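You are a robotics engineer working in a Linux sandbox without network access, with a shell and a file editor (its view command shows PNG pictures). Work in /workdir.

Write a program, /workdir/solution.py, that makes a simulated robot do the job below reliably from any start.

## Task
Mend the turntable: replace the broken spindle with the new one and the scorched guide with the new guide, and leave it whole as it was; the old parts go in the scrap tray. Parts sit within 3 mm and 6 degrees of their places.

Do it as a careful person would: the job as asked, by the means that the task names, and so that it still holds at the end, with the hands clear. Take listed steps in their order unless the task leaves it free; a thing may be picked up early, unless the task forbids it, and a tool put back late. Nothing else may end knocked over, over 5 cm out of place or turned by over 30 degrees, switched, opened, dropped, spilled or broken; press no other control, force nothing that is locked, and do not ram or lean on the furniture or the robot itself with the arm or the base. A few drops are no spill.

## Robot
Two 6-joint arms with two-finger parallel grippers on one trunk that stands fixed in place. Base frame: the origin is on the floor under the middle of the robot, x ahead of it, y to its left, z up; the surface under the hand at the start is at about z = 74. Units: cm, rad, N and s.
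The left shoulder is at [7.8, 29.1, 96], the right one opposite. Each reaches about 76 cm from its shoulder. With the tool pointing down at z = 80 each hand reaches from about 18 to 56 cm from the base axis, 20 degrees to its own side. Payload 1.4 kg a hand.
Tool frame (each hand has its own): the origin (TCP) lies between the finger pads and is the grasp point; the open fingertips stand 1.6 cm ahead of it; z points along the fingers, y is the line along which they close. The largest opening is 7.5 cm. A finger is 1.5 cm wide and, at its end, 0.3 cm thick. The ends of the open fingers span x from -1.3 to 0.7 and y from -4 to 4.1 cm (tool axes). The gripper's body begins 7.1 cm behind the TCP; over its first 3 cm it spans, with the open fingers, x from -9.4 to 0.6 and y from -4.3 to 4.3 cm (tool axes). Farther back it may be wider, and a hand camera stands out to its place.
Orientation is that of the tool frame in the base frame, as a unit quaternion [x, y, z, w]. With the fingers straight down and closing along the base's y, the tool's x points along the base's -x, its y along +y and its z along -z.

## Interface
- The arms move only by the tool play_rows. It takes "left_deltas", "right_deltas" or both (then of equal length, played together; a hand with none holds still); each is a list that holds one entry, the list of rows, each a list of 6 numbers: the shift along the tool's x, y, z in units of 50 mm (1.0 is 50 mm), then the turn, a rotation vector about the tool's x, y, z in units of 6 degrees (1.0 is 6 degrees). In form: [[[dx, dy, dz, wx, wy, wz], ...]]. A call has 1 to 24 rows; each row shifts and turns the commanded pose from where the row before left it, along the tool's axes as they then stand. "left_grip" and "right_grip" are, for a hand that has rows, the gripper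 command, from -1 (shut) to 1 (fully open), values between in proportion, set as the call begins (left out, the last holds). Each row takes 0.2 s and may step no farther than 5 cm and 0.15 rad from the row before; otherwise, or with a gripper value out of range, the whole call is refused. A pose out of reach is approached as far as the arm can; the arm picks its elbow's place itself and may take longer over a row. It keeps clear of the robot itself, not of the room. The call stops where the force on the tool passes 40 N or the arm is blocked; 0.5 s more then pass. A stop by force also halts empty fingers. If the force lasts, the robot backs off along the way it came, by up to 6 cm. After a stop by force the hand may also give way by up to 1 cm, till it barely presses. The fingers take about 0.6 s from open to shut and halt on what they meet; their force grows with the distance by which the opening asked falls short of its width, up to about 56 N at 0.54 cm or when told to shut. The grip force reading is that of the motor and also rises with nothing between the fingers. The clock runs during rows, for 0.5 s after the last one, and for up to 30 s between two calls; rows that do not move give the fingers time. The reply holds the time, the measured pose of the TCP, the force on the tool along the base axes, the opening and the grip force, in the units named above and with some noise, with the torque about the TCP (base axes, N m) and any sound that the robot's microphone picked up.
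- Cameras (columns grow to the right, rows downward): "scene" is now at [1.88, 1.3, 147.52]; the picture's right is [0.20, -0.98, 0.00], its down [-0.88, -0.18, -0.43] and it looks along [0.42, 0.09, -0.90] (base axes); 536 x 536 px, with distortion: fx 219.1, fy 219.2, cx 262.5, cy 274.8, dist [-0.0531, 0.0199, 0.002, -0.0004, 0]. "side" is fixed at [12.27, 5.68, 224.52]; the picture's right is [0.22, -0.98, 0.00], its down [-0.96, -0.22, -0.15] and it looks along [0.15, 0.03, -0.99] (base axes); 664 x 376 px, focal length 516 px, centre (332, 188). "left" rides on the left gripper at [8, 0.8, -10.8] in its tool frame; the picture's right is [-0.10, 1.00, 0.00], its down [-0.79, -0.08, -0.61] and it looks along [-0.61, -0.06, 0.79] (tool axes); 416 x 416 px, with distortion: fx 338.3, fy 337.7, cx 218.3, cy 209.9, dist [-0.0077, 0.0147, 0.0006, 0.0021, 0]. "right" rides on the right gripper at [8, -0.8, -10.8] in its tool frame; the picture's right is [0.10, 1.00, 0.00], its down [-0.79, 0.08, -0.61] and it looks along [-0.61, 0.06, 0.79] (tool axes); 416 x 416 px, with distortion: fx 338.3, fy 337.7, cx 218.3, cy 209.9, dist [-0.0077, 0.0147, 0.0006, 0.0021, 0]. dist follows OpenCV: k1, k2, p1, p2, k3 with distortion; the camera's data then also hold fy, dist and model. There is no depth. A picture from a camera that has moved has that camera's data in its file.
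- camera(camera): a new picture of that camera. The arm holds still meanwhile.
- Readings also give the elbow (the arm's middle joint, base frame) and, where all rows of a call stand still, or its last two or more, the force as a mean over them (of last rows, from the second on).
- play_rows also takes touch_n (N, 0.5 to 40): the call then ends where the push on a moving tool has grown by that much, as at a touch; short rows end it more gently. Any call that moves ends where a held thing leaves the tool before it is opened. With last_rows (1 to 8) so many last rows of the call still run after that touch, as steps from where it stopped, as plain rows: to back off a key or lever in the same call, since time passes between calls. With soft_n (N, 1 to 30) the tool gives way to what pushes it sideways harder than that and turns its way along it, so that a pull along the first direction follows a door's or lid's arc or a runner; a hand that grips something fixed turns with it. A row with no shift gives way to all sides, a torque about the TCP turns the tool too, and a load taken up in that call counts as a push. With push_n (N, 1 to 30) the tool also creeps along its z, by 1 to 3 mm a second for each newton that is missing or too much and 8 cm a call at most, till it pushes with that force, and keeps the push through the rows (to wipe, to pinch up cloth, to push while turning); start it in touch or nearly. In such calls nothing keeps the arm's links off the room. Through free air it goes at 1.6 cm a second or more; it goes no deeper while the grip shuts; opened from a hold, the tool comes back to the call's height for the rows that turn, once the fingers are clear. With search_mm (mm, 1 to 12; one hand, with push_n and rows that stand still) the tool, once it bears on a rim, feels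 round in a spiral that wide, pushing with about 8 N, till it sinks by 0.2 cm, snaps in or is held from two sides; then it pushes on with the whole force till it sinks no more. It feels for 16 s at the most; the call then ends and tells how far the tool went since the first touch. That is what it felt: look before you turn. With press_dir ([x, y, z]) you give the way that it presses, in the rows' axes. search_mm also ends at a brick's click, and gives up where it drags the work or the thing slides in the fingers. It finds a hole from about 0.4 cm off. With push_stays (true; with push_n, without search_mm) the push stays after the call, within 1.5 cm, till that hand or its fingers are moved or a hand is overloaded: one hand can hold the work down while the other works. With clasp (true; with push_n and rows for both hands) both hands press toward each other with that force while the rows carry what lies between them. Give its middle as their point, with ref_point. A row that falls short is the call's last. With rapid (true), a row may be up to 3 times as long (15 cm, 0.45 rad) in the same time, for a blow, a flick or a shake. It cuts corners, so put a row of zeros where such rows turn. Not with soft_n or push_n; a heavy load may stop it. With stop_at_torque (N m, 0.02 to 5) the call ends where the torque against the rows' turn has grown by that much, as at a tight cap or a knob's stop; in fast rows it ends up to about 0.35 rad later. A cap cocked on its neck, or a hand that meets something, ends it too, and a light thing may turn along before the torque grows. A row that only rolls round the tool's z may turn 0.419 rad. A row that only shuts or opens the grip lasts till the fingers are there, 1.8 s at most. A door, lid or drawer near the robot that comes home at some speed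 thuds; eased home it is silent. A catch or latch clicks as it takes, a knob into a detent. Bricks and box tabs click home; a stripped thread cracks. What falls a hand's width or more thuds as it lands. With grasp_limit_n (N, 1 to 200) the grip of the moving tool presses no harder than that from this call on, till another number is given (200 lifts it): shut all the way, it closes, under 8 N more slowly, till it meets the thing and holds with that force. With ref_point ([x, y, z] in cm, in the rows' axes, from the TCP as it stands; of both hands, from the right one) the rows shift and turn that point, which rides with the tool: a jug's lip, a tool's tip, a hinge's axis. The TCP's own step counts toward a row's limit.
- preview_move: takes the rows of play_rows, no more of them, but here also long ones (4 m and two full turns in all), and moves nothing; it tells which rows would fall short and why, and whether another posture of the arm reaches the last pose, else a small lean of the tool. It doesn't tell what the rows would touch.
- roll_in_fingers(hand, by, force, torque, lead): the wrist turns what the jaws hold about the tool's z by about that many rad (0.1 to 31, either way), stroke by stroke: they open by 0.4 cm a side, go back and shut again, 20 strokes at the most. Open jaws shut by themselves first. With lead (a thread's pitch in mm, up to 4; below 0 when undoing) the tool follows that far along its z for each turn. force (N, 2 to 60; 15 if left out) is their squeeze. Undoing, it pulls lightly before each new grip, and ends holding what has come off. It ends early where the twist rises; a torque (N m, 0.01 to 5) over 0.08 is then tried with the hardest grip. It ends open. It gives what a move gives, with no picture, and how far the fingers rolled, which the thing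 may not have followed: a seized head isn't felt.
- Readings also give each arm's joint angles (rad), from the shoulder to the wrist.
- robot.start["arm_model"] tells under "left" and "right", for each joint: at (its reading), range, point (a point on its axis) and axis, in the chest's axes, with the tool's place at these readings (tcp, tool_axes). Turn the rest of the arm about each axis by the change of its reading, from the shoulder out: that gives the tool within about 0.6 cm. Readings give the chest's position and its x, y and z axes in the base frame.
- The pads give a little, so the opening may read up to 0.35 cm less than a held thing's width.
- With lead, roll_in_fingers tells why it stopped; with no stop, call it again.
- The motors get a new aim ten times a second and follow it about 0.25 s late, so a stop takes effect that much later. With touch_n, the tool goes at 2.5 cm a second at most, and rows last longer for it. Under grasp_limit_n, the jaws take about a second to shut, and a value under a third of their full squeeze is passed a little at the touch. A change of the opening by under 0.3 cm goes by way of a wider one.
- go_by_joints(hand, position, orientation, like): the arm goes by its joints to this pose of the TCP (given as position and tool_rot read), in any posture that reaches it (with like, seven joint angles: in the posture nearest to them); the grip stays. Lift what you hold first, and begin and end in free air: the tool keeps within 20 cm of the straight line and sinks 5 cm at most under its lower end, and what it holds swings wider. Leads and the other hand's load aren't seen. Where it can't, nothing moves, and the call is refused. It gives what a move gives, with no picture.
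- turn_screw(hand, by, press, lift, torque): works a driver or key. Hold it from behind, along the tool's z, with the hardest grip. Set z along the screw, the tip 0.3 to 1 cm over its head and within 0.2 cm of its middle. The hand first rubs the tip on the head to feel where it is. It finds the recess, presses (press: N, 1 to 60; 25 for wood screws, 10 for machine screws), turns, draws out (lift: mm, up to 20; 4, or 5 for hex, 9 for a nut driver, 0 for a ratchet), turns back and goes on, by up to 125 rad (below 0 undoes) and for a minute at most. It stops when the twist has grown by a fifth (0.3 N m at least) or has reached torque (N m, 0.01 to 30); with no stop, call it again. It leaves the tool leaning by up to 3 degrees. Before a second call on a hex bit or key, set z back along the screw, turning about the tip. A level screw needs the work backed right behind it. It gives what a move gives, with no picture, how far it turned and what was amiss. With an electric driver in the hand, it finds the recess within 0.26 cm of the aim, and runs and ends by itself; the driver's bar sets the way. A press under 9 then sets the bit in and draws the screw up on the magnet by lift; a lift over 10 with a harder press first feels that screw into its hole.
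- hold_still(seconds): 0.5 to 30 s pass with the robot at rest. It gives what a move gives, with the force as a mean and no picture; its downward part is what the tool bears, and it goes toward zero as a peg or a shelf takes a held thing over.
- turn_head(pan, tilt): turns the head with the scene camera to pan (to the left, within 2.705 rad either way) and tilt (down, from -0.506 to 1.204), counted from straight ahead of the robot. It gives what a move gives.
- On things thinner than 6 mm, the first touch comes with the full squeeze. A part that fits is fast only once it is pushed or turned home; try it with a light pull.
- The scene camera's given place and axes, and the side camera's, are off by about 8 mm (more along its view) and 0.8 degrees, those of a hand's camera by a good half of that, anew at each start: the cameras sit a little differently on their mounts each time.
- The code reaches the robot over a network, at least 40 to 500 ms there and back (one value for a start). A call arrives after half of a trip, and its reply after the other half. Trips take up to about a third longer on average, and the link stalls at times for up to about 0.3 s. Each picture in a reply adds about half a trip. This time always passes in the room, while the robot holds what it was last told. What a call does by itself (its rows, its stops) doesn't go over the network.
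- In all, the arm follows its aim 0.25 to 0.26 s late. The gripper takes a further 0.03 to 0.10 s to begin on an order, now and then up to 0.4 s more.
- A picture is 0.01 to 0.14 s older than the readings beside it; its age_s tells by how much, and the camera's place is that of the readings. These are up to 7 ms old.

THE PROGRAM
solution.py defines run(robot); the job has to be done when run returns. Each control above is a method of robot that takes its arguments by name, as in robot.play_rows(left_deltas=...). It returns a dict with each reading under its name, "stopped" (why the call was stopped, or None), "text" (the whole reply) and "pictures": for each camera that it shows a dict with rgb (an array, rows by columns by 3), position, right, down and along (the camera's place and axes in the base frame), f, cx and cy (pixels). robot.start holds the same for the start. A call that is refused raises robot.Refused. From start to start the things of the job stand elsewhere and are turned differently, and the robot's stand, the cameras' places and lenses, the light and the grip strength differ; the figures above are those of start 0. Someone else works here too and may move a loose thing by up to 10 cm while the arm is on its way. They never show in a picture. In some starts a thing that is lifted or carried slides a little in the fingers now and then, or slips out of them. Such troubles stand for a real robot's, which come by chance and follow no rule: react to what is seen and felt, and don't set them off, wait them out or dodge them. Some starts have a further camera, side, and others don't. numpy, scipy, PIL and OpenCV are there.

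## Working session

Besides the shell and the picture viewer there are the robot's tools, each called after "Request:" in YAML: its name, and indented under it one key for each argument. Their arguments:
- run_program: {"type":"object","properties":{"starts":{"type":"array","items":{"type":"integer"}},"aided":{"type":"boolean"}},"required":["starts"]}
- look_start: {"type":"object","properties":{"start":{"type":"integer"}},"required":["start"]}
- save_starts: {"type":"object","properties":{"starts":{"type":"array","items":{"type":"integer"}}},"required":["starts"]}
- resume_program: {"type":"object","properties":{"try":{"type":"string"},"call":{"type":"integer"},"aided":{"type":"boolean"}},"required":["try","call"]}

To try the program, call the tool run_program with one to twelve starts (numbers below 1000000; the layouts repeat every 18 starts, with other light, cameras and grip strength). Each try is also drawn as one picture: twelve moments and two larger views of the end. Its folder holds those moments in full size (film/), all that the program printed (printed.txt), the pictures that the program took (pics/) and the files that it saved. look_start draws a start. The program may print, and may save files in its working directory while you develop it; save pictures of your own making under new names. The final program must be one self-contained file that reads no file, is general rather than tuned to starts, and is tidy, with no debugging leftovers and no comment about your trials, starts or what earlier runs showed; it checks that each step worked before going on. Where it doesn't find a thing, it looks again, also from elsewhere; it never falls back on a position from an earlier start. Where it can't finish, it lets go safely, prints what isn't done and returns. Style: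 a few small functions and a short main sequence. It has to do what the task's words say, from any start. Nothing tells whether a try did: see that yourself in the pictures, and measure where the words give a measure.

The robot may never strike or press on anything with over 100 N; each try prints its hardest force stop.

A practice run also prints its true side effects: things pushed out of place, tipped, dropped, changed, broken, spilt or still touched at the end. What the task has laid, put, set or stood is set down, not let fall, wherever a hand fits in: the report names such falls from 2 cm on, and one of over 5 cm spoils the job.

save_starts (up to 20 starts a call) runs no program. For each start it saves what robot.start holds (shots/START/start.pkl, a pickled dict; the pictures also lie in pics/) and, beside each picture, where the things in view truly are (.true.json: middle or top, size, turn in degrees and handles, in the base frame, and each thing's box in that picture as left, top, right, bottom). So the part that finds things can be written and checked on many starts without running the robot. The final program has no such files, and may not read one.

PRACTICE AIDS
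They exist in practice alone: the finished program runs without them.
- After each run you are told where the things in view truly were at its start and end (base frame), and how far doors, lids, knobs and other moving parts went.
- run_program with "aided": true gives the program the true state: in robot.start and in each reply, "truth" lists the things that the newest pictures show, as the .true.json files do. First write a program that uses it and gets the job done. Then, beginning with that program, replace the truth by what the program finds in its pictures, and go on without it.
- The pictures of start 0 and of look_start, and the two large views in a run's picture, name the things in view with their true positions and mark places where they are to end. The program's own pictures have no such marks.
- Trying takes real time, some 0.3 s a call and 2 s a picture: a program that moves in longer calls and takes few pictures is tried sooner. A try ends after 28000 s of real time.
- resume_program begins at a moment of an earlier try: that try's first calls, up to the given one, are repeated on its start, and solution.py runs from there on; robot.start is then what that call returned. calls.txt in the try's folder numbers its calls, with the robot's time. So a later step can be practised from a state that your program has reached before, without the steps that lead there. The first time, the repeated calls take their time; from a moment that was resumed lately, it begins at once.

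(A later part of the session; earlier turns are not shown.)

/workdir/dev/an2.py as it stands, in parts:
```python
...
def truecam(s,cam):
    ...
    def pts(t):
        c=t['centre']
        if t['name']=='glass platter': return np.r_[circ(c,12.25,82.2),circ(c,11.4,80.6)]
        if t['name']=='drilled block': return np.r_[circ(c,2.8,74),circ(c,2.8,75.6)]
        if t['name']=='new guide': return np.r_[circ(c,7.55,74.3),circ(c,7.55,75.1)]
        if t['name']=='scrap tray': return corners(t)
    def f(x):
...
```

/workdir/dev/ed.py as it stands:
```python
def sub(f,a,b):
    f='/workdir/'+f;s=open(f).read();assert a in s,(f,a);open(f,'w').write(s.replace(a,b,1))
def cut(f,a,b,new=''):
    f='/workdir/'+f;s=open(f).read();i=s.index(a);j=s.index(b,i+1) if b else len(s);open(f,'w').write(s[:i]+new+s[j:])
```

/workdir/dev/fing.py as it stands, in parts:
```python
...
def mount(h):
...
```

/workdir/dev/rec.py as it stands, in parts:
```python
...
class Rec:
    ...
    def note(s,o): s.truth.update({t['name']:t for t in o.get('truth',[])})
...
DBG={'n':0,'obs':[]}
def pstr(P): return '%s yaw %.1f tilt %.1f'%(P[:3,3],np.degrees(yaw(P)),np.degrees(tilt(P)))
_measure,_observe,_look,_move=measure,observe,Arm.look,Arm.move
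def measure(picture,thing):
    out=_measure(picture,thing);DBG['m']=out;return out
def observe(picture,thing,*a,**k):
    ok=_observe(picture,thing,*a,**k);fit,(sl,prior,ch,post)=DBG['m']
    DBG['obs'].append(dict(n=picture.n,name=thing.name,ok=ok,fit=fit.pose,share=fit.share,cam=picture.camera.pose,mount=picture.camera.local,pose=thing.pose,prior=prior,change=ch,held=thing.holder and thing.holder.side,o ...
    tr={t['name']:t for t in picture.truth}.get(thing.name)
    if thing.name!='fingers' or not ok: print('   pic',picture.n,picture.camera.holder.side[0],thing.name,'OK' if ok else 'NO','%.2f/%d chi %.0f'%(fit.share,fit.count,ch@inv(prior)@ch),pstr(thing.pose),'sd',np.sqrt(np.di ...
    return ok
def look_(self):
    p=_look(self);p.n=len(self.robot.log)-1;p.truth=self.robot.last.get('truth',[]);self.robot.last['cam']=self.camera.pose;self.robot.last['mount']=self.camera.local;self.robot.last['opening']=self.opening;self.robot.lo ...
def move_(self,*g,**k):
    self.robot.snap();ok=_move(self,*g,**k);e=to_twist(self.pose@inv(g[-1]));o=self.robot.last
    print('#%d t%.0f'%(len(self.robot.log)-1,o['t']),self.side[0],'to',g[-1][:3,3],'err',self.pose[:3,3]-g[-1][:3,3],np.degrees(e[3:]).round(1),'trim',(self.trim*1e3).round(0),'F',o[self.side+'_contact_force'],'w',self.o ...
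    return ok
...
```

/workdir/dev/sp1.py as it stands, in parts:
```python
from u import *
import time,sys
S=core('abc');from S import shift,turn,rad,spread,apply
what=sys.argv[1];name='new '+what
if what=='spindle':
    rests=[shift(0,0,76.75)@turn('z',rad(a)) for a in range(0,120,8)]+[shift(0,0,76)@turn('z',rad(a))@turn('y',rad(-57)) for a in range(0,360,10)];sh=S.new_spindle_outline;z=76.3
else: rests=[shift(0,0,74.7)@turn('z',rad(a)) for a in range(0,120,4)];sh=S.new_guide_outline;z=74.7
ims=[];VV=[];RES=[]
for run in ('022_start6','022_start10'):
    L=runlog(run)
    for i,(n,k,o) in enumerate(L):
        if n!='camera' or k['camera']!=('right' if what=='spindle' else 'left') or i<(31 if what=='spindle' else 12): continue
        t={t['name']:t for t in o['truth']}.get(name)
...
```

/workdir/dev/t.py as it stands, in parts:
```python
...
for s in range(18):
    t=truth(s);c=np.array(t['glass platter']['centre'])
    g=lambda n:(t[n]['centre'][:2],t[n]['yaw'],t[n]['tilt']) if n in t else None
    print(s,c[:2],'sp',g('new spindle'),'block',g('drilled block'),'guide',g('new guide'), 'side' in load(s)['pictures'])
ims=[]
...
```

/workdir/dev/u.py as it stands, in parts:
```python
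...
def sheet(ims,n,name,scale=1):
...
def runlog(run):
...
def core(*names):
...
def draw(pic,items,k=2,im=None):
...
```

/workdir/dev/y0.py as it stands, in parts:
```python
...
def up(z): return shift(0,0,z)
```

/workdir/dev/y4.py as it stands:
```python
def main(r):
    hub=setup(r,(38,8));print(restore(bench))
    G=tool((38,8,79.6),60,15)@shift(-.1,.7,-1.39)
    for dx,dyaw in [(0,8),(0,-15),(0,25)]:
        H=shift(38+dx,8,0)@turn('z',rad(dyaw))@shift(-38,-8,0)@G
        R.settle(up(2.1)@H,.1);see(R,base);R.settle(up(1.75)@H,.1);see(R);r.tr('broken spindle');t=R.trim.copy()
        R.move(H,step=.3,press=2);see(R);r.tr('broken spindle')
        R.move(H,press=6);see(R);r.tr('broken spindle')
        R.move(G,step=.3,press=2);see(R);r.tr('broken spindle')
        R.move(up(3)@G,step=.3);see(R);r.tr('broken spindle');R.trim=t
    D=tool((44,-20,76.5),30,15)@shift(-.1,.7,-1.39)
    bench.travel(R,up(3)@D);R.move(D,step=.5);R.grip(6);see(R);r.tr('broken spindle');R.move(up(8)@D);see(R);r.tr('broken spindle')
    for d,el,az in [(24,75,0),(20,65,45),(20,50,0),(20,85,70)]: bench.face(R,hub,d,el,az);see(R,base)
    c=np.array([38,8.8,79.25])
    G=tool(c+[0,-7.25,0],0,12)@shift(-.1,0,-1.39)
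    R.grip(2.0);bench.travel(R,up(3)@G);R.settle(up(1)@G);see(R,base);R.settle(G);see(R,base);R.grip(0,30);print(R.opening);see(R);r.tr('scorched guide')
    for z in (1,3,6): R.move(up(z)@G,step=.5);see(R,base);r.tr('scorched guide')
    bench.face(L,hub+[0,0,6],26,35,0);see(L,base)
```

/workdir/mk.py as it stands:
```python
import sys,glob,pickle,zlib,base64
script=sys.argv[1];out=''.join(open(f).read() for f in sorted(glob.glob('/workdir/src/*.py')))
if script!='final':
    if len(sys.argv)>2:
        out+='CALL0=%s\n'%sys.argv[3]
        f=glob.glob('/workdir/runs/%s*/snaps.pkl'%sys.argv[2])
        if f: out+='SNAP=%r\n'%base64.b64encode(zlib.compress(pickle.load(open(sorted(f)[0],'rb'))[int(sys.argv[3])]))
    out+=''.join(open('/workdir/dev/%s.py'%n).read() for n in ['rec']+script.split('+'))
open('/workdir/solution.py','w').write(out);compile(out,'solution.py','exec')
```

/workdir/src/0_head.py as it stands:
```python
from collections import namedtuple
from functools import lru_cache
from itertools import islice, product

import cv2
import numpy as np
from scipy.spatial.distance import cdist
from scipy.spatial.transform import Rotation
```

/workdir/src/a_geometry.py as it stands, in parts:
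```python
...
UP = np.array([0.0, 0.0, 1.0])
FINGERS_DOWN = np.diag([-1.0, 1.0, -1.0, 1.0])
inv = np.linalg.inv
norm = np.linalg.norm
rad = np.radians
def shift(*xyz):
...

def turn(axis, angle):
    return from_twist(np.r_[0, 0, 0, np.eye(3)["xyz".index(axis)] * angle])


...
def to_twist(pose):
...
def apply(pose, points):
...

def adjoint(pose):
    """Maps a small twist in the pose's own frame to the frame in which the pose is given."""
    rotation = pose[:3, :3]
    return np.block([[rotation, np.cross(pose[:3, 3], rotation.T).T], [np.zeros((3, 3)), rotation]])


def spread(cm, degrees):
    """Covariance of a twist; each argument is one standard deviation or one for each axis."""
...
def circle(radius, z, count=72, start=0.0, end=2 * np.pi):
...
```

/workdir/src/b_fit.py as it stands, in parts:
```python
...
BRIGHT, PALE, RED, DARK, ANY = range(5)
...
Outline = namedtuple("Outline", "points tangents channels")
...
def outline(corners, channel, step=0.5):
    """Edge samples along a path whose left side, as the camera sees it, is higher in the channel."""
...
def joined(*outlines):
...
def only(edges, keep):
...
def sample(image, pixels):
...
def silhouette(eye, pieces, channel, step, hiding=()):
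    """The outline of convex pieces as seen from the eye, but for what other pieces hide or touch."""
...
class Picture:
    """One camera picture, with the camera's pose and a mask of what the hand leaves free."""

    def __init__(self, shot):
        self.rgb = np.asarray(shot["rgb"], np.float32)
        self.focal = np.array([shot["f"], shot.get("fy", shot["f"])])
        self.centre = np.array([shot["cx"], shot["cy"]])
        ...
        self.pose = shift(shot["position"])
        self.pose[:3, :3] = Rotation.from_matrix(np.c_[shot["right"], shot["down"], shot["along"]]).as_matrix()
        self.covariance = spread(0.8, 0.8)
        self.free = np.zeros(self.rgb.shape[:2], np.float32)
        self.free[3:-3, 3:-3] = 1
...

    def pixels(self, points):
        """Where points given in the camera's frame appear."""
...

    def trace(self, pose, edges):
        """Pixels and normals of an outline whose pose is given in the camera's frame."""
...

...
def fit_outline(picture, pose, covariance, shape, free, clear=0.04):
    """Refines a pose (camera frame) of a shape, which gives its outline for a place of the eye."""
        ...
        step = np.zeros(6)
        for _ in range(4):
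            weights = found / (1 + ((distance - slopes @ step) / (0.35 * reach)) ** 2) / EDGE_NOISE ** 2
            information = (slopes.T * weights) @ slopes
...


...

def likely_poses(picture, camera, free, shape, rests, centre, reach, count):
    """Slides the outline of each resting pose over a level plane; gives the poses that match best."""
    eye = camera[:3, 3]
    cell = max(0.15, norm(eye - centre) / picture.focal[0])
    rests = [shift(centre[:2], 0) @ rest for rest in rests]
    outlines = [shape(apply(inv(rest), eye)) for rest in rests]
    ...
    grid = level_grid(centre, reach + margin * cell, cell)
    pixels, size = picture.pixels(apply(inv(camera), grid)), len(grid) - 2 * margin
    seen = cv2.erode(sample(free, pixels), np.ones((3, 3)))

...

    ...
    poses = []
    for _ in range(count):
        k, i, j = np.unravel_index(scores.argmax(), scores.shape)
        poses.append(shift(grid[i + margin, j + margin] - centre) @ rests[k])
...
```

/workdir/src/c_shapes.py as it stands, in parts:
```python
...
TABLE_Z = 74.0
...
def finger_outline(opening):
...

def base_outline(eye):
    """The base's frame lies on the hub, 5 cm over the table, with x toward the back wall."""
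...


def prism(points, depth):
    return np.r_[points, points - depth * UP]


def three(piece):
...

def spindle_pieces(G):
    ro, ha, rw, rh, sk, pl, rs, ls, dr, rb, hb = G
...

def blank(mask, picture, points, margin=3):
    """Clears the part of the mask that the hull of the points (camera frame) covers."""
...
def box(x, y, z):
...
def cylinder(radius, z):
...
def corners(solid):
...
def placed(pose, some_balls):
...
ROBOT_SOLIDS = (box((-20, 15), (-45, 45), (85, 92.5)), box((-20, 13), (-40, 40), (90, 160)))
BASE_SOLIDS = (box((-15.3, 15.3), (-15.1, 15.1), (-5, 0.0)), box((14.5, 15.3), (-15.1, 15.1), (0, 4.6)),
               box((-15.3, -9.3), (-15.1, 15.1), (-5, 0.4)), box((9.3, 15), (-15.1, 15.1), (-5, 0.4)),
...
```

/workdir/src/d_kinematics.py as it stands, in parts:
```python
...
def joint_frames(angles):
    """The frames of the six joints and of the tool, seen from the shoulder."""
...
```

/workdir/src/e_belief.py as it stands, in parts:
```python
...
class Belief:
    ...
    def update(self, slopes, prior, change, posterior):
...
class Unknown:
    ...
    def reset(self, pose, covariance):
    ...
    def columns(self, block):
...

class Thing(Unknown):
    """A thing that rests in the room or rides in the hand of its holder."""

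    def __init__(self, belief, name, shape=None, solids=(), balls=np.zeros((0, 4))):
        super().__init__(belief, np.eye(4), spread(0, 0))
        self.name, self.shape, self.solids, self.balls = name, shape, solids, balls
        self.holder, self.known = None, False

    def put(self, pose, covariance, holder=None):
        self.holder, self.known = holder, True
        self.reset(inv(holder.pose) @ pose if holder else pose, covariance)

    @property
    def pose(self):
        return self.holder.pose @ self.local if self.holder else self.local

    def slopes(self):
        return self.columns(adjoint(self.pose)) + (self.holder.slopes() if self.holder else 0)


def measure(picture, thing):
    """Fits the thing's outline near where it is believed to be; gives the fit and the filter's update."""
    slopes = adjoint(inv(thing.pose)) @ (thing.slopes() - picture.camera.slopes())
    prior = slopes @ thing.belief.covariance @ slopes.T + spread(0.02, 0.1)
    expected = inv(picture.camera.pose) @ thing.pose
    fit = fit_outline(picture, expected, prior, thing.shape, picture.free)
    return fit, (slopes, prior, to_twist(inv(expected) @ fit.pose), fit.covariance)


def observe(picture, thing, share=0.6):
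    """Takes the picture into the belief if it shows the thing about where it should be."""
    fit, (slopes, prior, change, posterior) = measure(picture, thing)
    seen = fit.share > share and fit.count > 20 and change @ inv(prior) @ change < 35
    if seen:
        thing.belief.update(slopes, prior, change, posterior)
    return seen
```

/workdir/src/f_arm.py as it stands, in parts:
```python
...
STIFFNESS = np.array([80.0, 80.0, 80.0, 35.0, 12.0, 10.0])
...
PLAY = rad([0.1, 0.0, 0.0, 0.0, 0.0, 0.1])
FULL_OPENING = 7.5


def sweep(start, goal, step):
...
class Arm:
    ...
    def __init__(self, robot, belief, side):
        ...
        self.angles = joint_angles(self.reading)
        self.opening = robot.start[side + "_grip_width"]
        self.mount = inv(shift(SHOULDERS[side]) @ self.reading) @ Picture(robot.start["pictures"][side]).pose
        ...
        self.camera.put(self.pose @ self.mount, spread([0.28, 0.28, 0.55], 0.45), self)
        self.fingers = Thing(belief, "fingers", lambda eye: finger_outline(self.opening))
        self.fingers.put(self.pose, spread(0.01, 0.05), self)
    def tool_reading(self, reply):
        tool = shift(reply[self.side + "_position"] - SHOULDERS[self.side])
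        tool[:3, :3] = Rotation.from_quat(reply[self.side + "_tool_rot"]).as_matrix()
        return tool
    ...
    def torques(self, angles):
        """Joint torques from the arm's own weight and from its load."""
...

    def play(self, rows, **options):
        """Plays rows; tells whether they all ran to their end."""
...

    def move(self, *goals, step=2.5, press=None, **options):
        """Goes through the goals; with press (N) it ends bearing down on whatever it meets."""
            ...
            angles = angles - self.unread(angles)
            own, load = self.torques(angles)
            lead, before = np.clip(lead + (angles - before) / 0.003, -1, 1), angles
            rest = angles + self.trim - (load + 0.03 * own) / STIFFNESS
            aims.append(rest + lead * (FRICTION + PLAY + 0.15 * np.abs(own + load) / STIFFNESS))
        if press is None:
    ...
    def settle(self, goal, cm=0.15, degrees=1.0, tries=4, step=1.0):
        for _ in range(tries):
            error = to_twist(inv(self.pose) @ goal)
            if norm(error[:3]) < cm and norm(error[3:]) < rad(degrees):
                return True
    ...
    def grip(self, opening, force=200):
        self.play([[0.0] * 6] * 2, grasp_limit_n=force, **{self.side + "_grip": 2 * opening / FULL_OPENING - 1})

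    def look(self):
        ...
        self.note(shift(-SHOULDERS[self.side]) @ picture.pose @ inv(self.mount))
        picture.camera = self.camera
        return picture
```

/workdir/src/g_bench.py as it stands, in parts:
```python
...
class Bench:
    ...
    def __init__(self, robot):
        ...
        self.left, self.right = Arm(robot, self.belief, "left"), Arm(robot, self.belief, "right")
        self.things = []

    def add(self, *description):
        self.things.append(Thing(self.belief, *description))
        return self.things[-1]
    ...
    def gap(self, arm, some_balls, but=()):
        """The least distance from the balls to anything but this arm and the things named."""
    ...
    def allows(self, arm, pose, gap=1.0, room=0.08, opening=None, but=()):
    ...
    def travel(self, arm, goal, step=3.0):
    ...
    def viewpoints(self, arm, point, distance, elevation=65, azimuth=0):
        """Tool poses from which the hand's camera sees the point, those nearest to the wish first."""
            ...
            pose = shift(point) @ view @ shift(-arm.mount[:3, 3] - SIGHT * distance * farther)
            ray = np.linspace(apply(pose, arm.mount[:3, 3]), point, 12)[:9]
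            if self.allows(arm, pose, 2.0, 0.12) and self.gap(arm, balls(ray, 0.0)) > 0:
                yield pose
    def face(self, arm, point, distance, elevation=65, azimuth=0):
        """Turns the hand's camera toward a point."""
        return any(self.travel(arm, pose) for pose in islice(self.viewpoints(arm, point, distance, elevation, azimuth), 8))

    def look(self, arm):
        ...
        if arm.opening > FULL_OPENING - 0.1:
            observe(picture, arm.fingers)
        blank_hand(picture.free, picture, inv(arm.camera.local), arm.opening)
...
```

```bash
cd /workdir/dev; python - <<'E'
from ed import *
cut('src/c_shapes.py','def base_outline','def prism')
cut('src/c_shapes.py','def spindle_pieces','def blank(')
cut('src/c_shapes.py','BASE_SOLIDS',None)
sub('src/c_shapes.py','\n\n\n\n# ---','\n\n\n# ---')
sub('src/a_geometry.py','def turn(','def up(height):\n    return shift(0, 0, height)\n\n\ndef turn(')
sub('src/a_geometry.py','def adjoint(','''def near(pose, other, cm, degrees):
    error = to_twist(inv(pose) @ other)
    return norm(error[:3]) < cm and norm(error[3:]) < rad(degrees)


def spins(pose, *degrees):
    """The pose turned about the vertical by each angle of a range."""
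    return [shift(pose[:3, 3]) @ turn("z", rad(angle)) @ shift(-pose[:3, 3]) @ pose for angle in range(*degrees)]


def adjoint(''')
sub('src/b_fit.py','''def likely_poses(picture, camera, free, shape, rests, centre, reach, count):''','''def likely_poses(picture, free, shape, rests, centre, reach, cell):''')
sub('src/b_fit.py','''    eye = camera[:3, 3]
    cell = max(0.15, norm(eye - centre) / picture.focal[0])
''','''    eye = picture.camera.pose[:3, 3]
''')
sub('src/b_fit.py','picture.pixels(apply(inv(camera), grid))','picture.locate(grid)')
sub('src/b_fit.py','for _ in range(count):\n        k, i','for _ in range(4):\n        k, i')
sub('src/b_fit.py','''    def trace(''','''    def locate(self, points):
        """Where points of the room appear."""
        return self.pixels(apply(inv(self.camera.pose), points))

    def trace(''')
sub('src/b_fit.py','def __init__(self, shot):\n','def __init__(self, shot, camera=None):\n        self.camera = camera\n')
sub('src/b_fit.py','        self.covariance = spread(0.8, 0.8)\n','')
cut('src/e_belief.py','class Thing',None,'''class Thing(Unknown):
    """A thing that rests in the room or rides in the hand of its holder."""
    solids, balls, share = (), np.zeros((0, 4)), 0.6

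    def __init__(self, belief, name):
        super().__init__(belief, np.eye(4), spread(0, 0))
        self.name, self.holder, self.known = name, None, False

    def put(self, pose, covariance, holder=None):
        self.holder, self.known = holder, True
        self.reset(inv(holder.pose) @ pose if holder else pose, covariance)

    def spin(self, angle):
        """Turns the thing's frame about its axis and keeps what is known of its place."""
        change, belief = adjoint(turn("z", -angle)), self.belief
        self.anchor = self.anchor @ turn("z", angle)
        belief.mean[self.index] = change @ self.value
        belief.covariance[self.index] = change @ belief.covariance[self.index]
        belief.covariance[:, self.index] = belief.covariance[:, self.index] @ change.T

    @property
    def pose(self):
        return self.holder.pose @ self.local if self.holder else self.local

    @property
    def point(self):
        return self.pose[:3, 3]

    def slopes(self):
        return self.columns(adjoint(self.pose)) + (self.holder.slopes() if self.holder else 0)


def measure(picture, thing, shape, free):
    """Fits an outline near where the thing is believed to be; gives the fit and the filter's update."""
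    slopes = adjoint(inv(thing.pose)) @ (thing.slopes() - picture.camera.slopes())
    prior = slopes @ thing.belief.covariance @ slopes.T + spread(0.02, 0.1)
    expected = inv(picture.camera.pose) @ thing.pose
    fit = fit_outline(picture, expected, prior, shape, free)
    return fit, (slopes, prior, to_twist(inv(expected) @ fit.pose), fit.covariance)


def observe(picture, thing, shape, free):
    """Takes the picture into the belief if it shows the thing about where it should be."""
    fit, (slopes, prior, change, posterior) = measure(picture, thing, shape, free)
    seen = fit.share > thing.share and fit.count > 20 and change @ inv(prior) @ change < 35
    if seen:
        thing.belief.update(slopes, prior, change, posterior)
    return seen
''')
sub('src/f_arm.py','Thing(belief, "fingers", lambda eye: finger_outline(self.opening))','Thing(belief, "fingers")')
sub('src/f_arm.py','''[self.side])
        self.note(shift''','''[self.side], self.camera)
        self.note(shift''')
sub('src/f_arm.py','        picture.camera = self.camera\n','')
cut('src/f_arm.py','    def play(','    def move(','''    def call(self, rows, **options):
        reply = self.robot.play_rows(**{self.side + "_deltas": [rows]}, **options)
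        self.note(self.tool_reading(reply))
        self.opening = reply[self.side + "_grip_width"]
        self.heard += reply.get("heard") or ""
        return not reply["stopped"] and "out of reach" not in reply["text"]

    def play(self, rows, **options):
        """Plays rows; tells whether they all ran to their end."""
        if all(self.call(rows[first:first + 24], **options) for first in range(0, len(rows), 24)):
            return True
        self.call(STILL)
        self.command = joint_frames(self.holding_aim(self.angles))[-1]
        return False

    def holding_aim(self, angles):
        own, load = self.torques(angles)
        return angles + self.trim - (load + 0.03 * own) / STIFFNESS

''')
sub('src/f_arm.py','''            own, load = self.torques(angles)
            lead,''','''            lead,''')
sub('src/f_arm.py','rest = angles + self.trim - (load + 0.03 * own) / STIFFNESS','rest = self.holding_aim(angles)')
sub('src/f_arm.py','np.abs(own + load)','np.abs(sum(self.torques(angles)))')
sub('src/f_arm.py','FULL_OPENING = 7.5\n','FULL_OPENING = 7.5\nSTILL = [[0.0] * 6] * 2\n')
sub('src/f_arm.py','self.play([[0.0] * 6] * 2,','self.play(STILL,')
sub('src/f_arm.py','self.opening = robot.start[side + "_grip_width"]','self.opening, self.heard = robot.start[side + "_grip_width"], ""')
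sub('src/f_arm.py','''            error = to_twist(inv(self.pose) @ goal)
            if norm(error[:3]) < cm and norm(error[3:]) < rad(degrees):''','''            if near(self.pose, goal, cm, degrees):''')
sub('src/g_bench.py','''    def add(self, *description):
        self.things.append(Thing(self.belief, *description))''','''    def add(self, kind, name):
        self.things.append(kind(self.belief, name))''')
sub('src/g_bench.py','observe(picture, arm.fingers)','observe(picture, arm.fingers, lambda eye: finger_outline(arm.opening), picture.free)')
sub('src/g_bench.py','''            ray = np.linspace(apply(pose, arm.mount[:3, 3]), point, 12)[:9]
            if self.allows(arm, pose, 2.0, 0.12) and self.gap(arm, balls(ray, 0.0)) > 0:''','''            ray = np.linspace(apply(pose, arm.mount[:3, 3]), point + 0.3 * UP, 30)
            if self.allows(arm, pose, 2.0, 0.12) and self.gap(arm, balls(ray, 0.0), self.parts) > 0:''')
sub('src/g_bench.py','self.things = []','self.things, self.parts = [], []')
sub('src/g_bench.py','''        return any(self.travel(arm, pose) for pose in islice(self.viewpoints(arm, point, distance, elevation, azimuth), 8))
''','''        poses = self.viewpoints(arm, point, distance, elevation, azimuth)
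        return any(self.travel(arm, pose) for pose in islice(poses, 8))

    def park(self, arm):
        pose = shift(32, 42 * arm.outward, 97) @ turn("z", rad(25) * arm.outward) @ FINGERS_DOWN
        return near(arm.pose, pose, 3, 10) or self.travel(arm, pose)
''')
open('/workdir/src/g_bench.py','a').write('''
    def unhidden(self, picture, thing, level):
        """The part of the picture in which nothing known hides what lies at this level."""
        free = picture.free.copy()
        for other in self.things:
            if other.known and other is not thing:
                hulls = [apply(other.pose, corners(solid)) for solid in other.solids]
                for hull in hulls or [ball[:3] + circle(ball[3], 0, 8) for ball in placed(other.pose, other.balls)]:
                    above = apply(inv(picture.camera.pose), np.maximum(hull, [-np.inf, -np.inf, level]))
                    if hull[:, 2].max() > level + 0.3 and above[:, 2].min() > 1:
                        blank(free, picture, above, 2)
        return free
''')
E
cat > /workdir/src/h_things.py <<'E'


# ---------------------------------------------------------------- the things of the job

PAD = np.array([0.0, 0.0, 0.6])
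TIP_CORNERS = np.array([[0.69, 0.0, 1.39], [-0.39, 0.0, 1.39]])
Grasp = namedtuple("Grasp", "tool cost")


def pinch(lean):
    """A tool that points down, leaning about its closing line, with its lowest corner at z = 0."""
    tool = turn("y", -rad(lean)) @ FINGERS_DOWN @ shift(-PAD)
    return up(-apply(tool, TIP_CORNERS)[:, 2].min()) @ tool


def radial_grasps(angles, radius, z, leans, slant=0):
    """Grasps that close along a radius, with the hand facing either way round."""
    return [Grasp(turn("z", rad(angle)) @ shift(radius, 0, z) @ turn("y", rad(slant)) @ turn("z", rad(way)) @ pinch(lean),
                  (abs(lean - 12) / 60) ** 2) for angle, way, lean in product(angles, (90, -90), leans)]


class Base(Thing):
    """Its frame lies on the hub, 5 cm over the table, with x toward the back wall."""
    solids = (box((-15.3, 15.3), (-15.1, 15.1), (-5, 0.0)), box((14.5, 15.3), (-15.1, 15.1), (0, 4.6)),
              box((-15.3, -9.3), (-15.1, 15.1), (-5, 0.4)), box((9.3, 15), (-15.1, 15.1), (-5, 0.4)),
              box((-15, 15), (9.3, 15.1), (-5, 0.4)), box((-15, 15), (-15.1, -9.3), (-5, 0.4)),
              box((-15, 15), (14.7, 15.1), (-5, 0.9)), box((-15, 15), (-15.1, -14.7), (-5, 0.9)),
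              box((-13, 13), (-17.2, 17.2), (-5, -4.6)), box((21, 60), (-30, 38), (-5, 24)))
    rests, cell, distance = spins(up(5), -45, 46, 3), 0.5, 36

    def shape(self, eye, usual=True):
        parts = [outline([[-14.52, 14, 0.36], [-14.52, -14, 0.36]], PALE), outline(circle(9.27, 0.46, 120)[::-1], PALE),
                 outline(circle(0.2, 0.18, 10) + [0, -3.1, 0], RED), outline(circle(0.8, 0.16, 24), DARK)]
        for side in (1, -1):
            z = 0.89 if eye[1] * side > 14.75 else 0.31
            parts.append(outline([[14 * side, 14.75 * side, z], [-14 * side, 14.75 * side, z]], PALE))
        return joined(*parts)


class Tray(Thing):
    solids = (box((-11.5, 11.5), (-12.5, 12.5), (-3, -2.6)),
              *(box((x - 0.25, x + 0.25), (-12.5, 12.5), (-3, 0)) for x in (-11.3, 11.3)),
              *(box((-11.5, 11.5), (y - 0.25, y + 0.25), (-3, 0)) for y in (-12.3, 12.3)))
    rests, cell, distance = spins(up(3), -90, 90, 3), 0.5, 40

    def shape(self, eye, usual=True):
        return silhouette(eye, [corners(box((-11.5, 11.5), (-12.5, 12.5), (-3, 0)))], RED, 0.8)


class Block(Thing):
    solids = (cylinder(2.8, (-1.6, 0)),)
    rests, cell, distance = [up(1.6)], 0.15, 24

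    def shape(self, eye, usual=True):
        return joined(outline(circle(2.8, 0, 48), ANY), outline(circle(0.75, 0, 24), DARK))


class Part(Thing):
    """A thing to be carried: its grasps, how wide they open, what they read when shut, their force."""
    weight, cell = 0.0, 0.15

    def orient(self, picture):
        """Settles how the part is turned where its outline leaves that open."""
        return True


class Spindle(Part):
    """Its frame lies on top of the head, with x toward the lobe that has the red dot."""
    lobe = np.r_[circle(2.46, 0, 4, -0.39, 0.39), circle(2.66, -0.54, 4, -0.386, 0.386),
                 prism(np.array([[1, 0.8, 0], [1, -0.8, 0]]), 0.22)]
    pieces = [prism(circle(1.36, 0, 30), 0.22), prism(circle(0.64, 0, 16), 2.65), *three(lobe)]
    dot = np.array([1.82, 0, 0])
    balls = np.r_[balls(np.concatenate(three([[2.1, 0.5, -0.2], [2.1, -0.5, -0.2], [1, 0, -0.2]])), 0.55),
                  balls([[0, 0, -0.3], [0, 0, -1.2], [0, 0, -2.1]], 0.65)]
    lying = up(1.95) @ turn("y", rad(-58))
    rests, distance = spins(up(2.78), 0, 120, 8) + spins(lying, 0, 360, 10), 22
    grasps = radial_grasps((0, 120, 240), 0.62, -1.0, range(-18, 43, 6))
    opening, widths, force = 5.6, (3.3, 4.5), 25

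    def shape(self, eye, usual=True):
        return self.dotted(eye, silhouette(eye, self.pieces, PALE if usual else ANY, 0.2))

    def dotted(self, eye, edges):
        return joined(edges, outline(circle(0.2, 0, 10) + self.dot, RED)) if eye[2] > 0.3 * norm(eye) else edges

    def orient(self, picture):
        spots = apply(self.pose, three(np.r_[circle(0.08, 0, 7), circle(0.45, 0, 7)] + self.dot))
        red = sample(picture.channels[RED], picture.locate(spots))
        marks = red[:, :8].mean(1) - red[:, 8:].max(1)
        if marks.max() > 0.2:
            self.spin(rad(120) * marks.argmax())
        return marks.max() > 0.2


class BrokenSpindle(Spindle):
    widths = (2.8, 4.5)

    def shape(self, eye, usual=True):
        edges = silhouette(eye, self.pieces, DARK if usual else ANY, 0.2)
        whole = (norm(edges.points[:, :2], axis=1) < 2.1) | (edges.points[:, 0] > 0.5)
        return self.dotted(eye, only(edges, whole))


class Guide(Part):
    """Its frame lies in the middle of the band, with x toward a wheel."""
    band = [prism(np.r_[circle(7.2, 0.4, 2, a, a + rad(12)), circle(7.58, 0.4, 2, a, a + rad(12))], 0.8)
            for a in rad(np.arange(0, 360, 12))]
    wheels = three(apply(turn("y", np.pi / 2), prism(circle(0.68, 8.27, 16), 0.55)))
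    balls = np.r_[balls(circle(7.4, 0, 48), 0.45), balls(circle(7.8, 0, 3), 0.7)]
    rests, distance = spins(up(0.7), 0, 120, 4), 30
    grasps = radial_grasps([a for a in range(0, 360, 10) if 30 <= a % 120 <= 90], 7.37, -0.05, range(0, 37, 12))
    opening, widths, force = 1.9, (0.12, 0.9), 30

    def shape(self, eye, usual=True):
        wheels = silhouette(eye, self.wheels, DARK, 0.2, self.band)
        if usual:
            return joined(wheels, outline(circle(7.58, 0.4, 60), PALE, 1), outline(circle(7.2, 0.4, 60)[::-1], PALE, 1))
        return joined(wheels, silhouette(eye, self.band, ANY, 0.8, self.wheels))


class ScorchedGuide(Guide):
    def shape(self, eye, usual=True):
        edges = joined(silhouette(eye, self.band, ANY, 0.8, self.wheels), silhouette(eye, self.wheels, ANY, 0.2, self.band))
        return Outline(edges.points, -edges.tangents, np.full(len(edges.points), PALE)) if usual else edges


class Platter(Part):
    """Its frame lies level with the top of the rim."""
    solids = (cylinder(12.2, (-1.5, 0)), cylinder(9.3, (-2.3, -1.5)))
    balls = np.r_[balls(circle(11.4, -0.75, 36), 0.8), balls(circle(8.5, -1.5, 24), 0.8), balls(circle(2, -1.5, 6), 0.8)]
    rests, distance = [up(2.3)], 34
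    grasps = radial_grasps(range(0, 360, 15), 11.1, -1.25, range(0, 25, 12), slant=37)
    opening, widths, force, weight = 3.2, (0.5, 1.6), 200, 7.0

    def shape(self, eye, usual=True):
        """The glass shows a dark line along those parts of its rim that are seen about from above."""
        edges = outline(circle(12.19, 0, 180), DARK if usual else ANY)
        rays = eye - edges.points
        slant = np.arctan2(-(rays * edges.points).sum(1) / 12.19, rays[:, 2])
        return only(edges, (slant > rad(-23)) & (slant < rad(32)))
E
cat > /workdir/src/i_find.py <<'E'


# ---------------------------------------------------------------- finding things

VIEWS = ((1.0, 68, 0), (1.0, 60, 50), (1.0, 60, -50), (1.5, 75, 0), (1.2, 50, 100), (1.2, 50, -100))


class Finder(Bench):
    """Knows the things of the job and finds them with the hands' cameras."""

    def __init__(self, robot):
        super().__init__(robot)
        self.base, self.tray, self.block = self.add(Base, "base"), self.add(Tray, "scrap tray"), self.add(Block, "drilled block")
        self.platter = self.add(Platter, "glass platter")
        self.old_spindle, self.new_spindle = self.add(BrokenSpindle, "broken spindle"), self.add(Spindle, "new spindle")
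        self.old_guide, self.new_guide = self.add(ScorchedGuide, "scorched guide"), self.add(Guide, "new guide")
        self.parts = [thing for thing in self.things if isinstance(thing, Part)]
        self.guess = Thing(self.belief, "guess")

    def see(self, picture, thing):
        """Whether the picture shows the thing about where it is believed to be."""
        free = self.unhidden(picture, thing, thing.point[2] + 0.4)
        return thing.known and any(observe(picture, thing, partial(thing.shape, usual=usual), free)
                                   for usual in (True, False))

    def spot(self, picture, thing, centre, reach, surface=TABLE_Z):
        """Whether the picture shows the thing resting on the surface anywhere near the centre."""
        rests = [up(surface) @ rest for rest in thing.rests]
        centre = np.r_[centre[:2], rests[0][2, 3]]
        free = self.unhidden(picture, thing, centre[2] + 0.4)
        doubt = spread([0.6, 0.6, 0.2], [2, 2, 5]) if thing in self.parts else spread([1.5, 1.5, 0.05], [0.1, 0.1, 4])
        for usual in (True, False):
            shape = partial(thing.shape, usual=usual)

            def fit(pose):
                self.guess.put(pose, doubt)
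                return measure(picture, self.guess, shape, free)[0], pose

            fits = map(fit, likely_poses(picture, free, shape, rests, centre, reach, thing.cell))
            best, pose = max(fits, key=lambda found: found[0].count * found[0].share)
            if best.share > thing.share + 0.05 and best.count > 0.3 * len(shape(inv(best.pose)[:3, 3]).points):
                thing.put(pose, doubt)
                return observe(picture, thing, shape, free)
        return False

    def nearest_arm(self, point):
        return self.left if point[1] > 0 else self.right

    def views(self, arm, point, distance):
        """Pictures of a point from one side after another."""
        for farther, elevation, azimuth in VIEWS:
            if self.face(arm, point, distance * farther, elevation, azimuth):
                yield self.look(arm)
E
cd /workdir; sed -i 's/import lru_cache/import lru_cache, partial/' src/0_head.py; cd dev; python - <<'E'
from ed import *
cut('dev/rec.py','def measure(','def look_','''def measure(*a):
    out=_measure(*a);DBG['m']=out;return out
def observe(picture,thing,shape,free):
    ok=_observe(picture,thing,shape,free);fit,(sl,prior,ch,post)=DBG['m'];E=shape(inv(fit.pose)[:3,3]);usual=getattr(shape,'keywords',{}).get('usual',1)
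    DBG['obs'].append(dict(n=picture.n,name=thing.name,ok=ok,fit=fit.pose,share=fit.share,cam=picture.camera.pose,pose=thing.pose,prior=prior,change=ch,pts=E.points,free=np.packbits(free>.5),usual=usual))
    tr={t['name']:t for t in picture.truth}.get(thing.name)
    if thing.name!='fingers': print('   pic',picture.n,picture.camera.holder.side[0],thing.name,('OK' if ok else 'NO')+'*'*(not usual),'%.2f/%d chi %.0f'%(fit.share,fit.count,ch@inv(prior)@ch),pstr(thing.pose),'TRUE %s %s %s'%(tr['centre'],tr['yaw'],tr['tilt']) if tr else '')
    return ok
''')
cut('dev/rec.py',"    print('#%d t","    return ok\nArm","""    print('#%d t%.0f'%(len(self.robot.log)-1,o['t']),self.side[0],'to',g[-1][:3,3].round(1),'err',self.pose[:3,3]-g[-1][:3,3],np.degrees(e[3:]).round(1),'trim %.0f'%(abs(self.trim).max()*1e3),'Fz',o[self.side+'_contact_force'][2],'w',self.opening,k.get('press',''),'' if ok else 'STOP %s'%self.robot.log[-2][2].get('stopped'),o.get('heard') or '')\n""")
open('/workdir/dev/ov.py','w').write('''from u import *
import sys
S=core('abc');L=runlog(sys.argv[1]);P=[i for i,l in enumerate(L) if l[0]=='camera'];k=float(sys.argv[3]) if len(sys.argv)>3 else 1;ims=[]
for i in [min(P,key=lambda p:abs(p-int(x))) for x in sys.argv[2].split(',')]:
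    p=S.Picture(list(L[i][2]['pictures'].values())[0]);O={o['name']:o for o in L[0][2]['obs'] if o['n']==i and o['name']!='fingers'};items=[]
    for o in O.values():
        if not len(o['pts']): continue
        free=np.unpackbits(o['free']).reshape(416,416).astype(np.float32);v=S.sample(free,p.pixels(S.apply(o['fit'],o['pts']))[None])[0]>.5
        items.append((o['fit'],o['pts'][v][::2],(0,200,0) if o['ok'] else (255,0,255)))
    im=draw(p,items,k)[:int(340*k)].copy();cv2.putText(im,str(i),(5,im.shape[0]-8),0,.7,(0,255,0),2);ims.append(im)
sheet(ims,int(sys.argv[4]) if len(sys.argv)>4 else 4,'a')
''')
E
cat > y5.py <<'E'
def main(r):
    b=Finder(r);L,R=b.left,b.right
    for a in (L,R): a.grip(7.5);b.look(a)
    print(b.park(R))
    for p in b.views(L,np.array([42,3,79.]),42):
        if b.spot(p,b.base,[42,3],20): break
    b.platter.put(b.base.pose@up(3.25),spread([.8,.8,.1],[.2,.2,1]))
    for a in (L,R):
        for p in islice(b.views(a,b.base.point,36),3): b.see(p,b.base);b.see(p,b.platter)
        if a is L:
            c=apply(b.base.pose,[0,32,-4])
            for p in b.views(a,c,38):
                if b.spot(p,b.new_guide,c,20): break
            for xy in [(0,52),(-10,60),(10,60)]: b.face(a,apply(b.base.pose,[*xy,-5]),45,60);b.look(a)
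        else:
            c=apply(b.base.pose,[0,-30,-3])
            for p in b.views(a,c,42):
                if b.spot(p,b.tray,c,20): break
            c=apply(b.base.pose,[-12,-28,-3])
            for p in b.views(a,c,34):
                b.spot(p,b.block,c,15)
                if b.spot(p,b.new_spindle,c,20) and b.new_spindle.orient(p): b.see(p,b.new_spindle);break
        b.park(a)
E
cd ..; python mk.py y5
```

```text
(no output)
```

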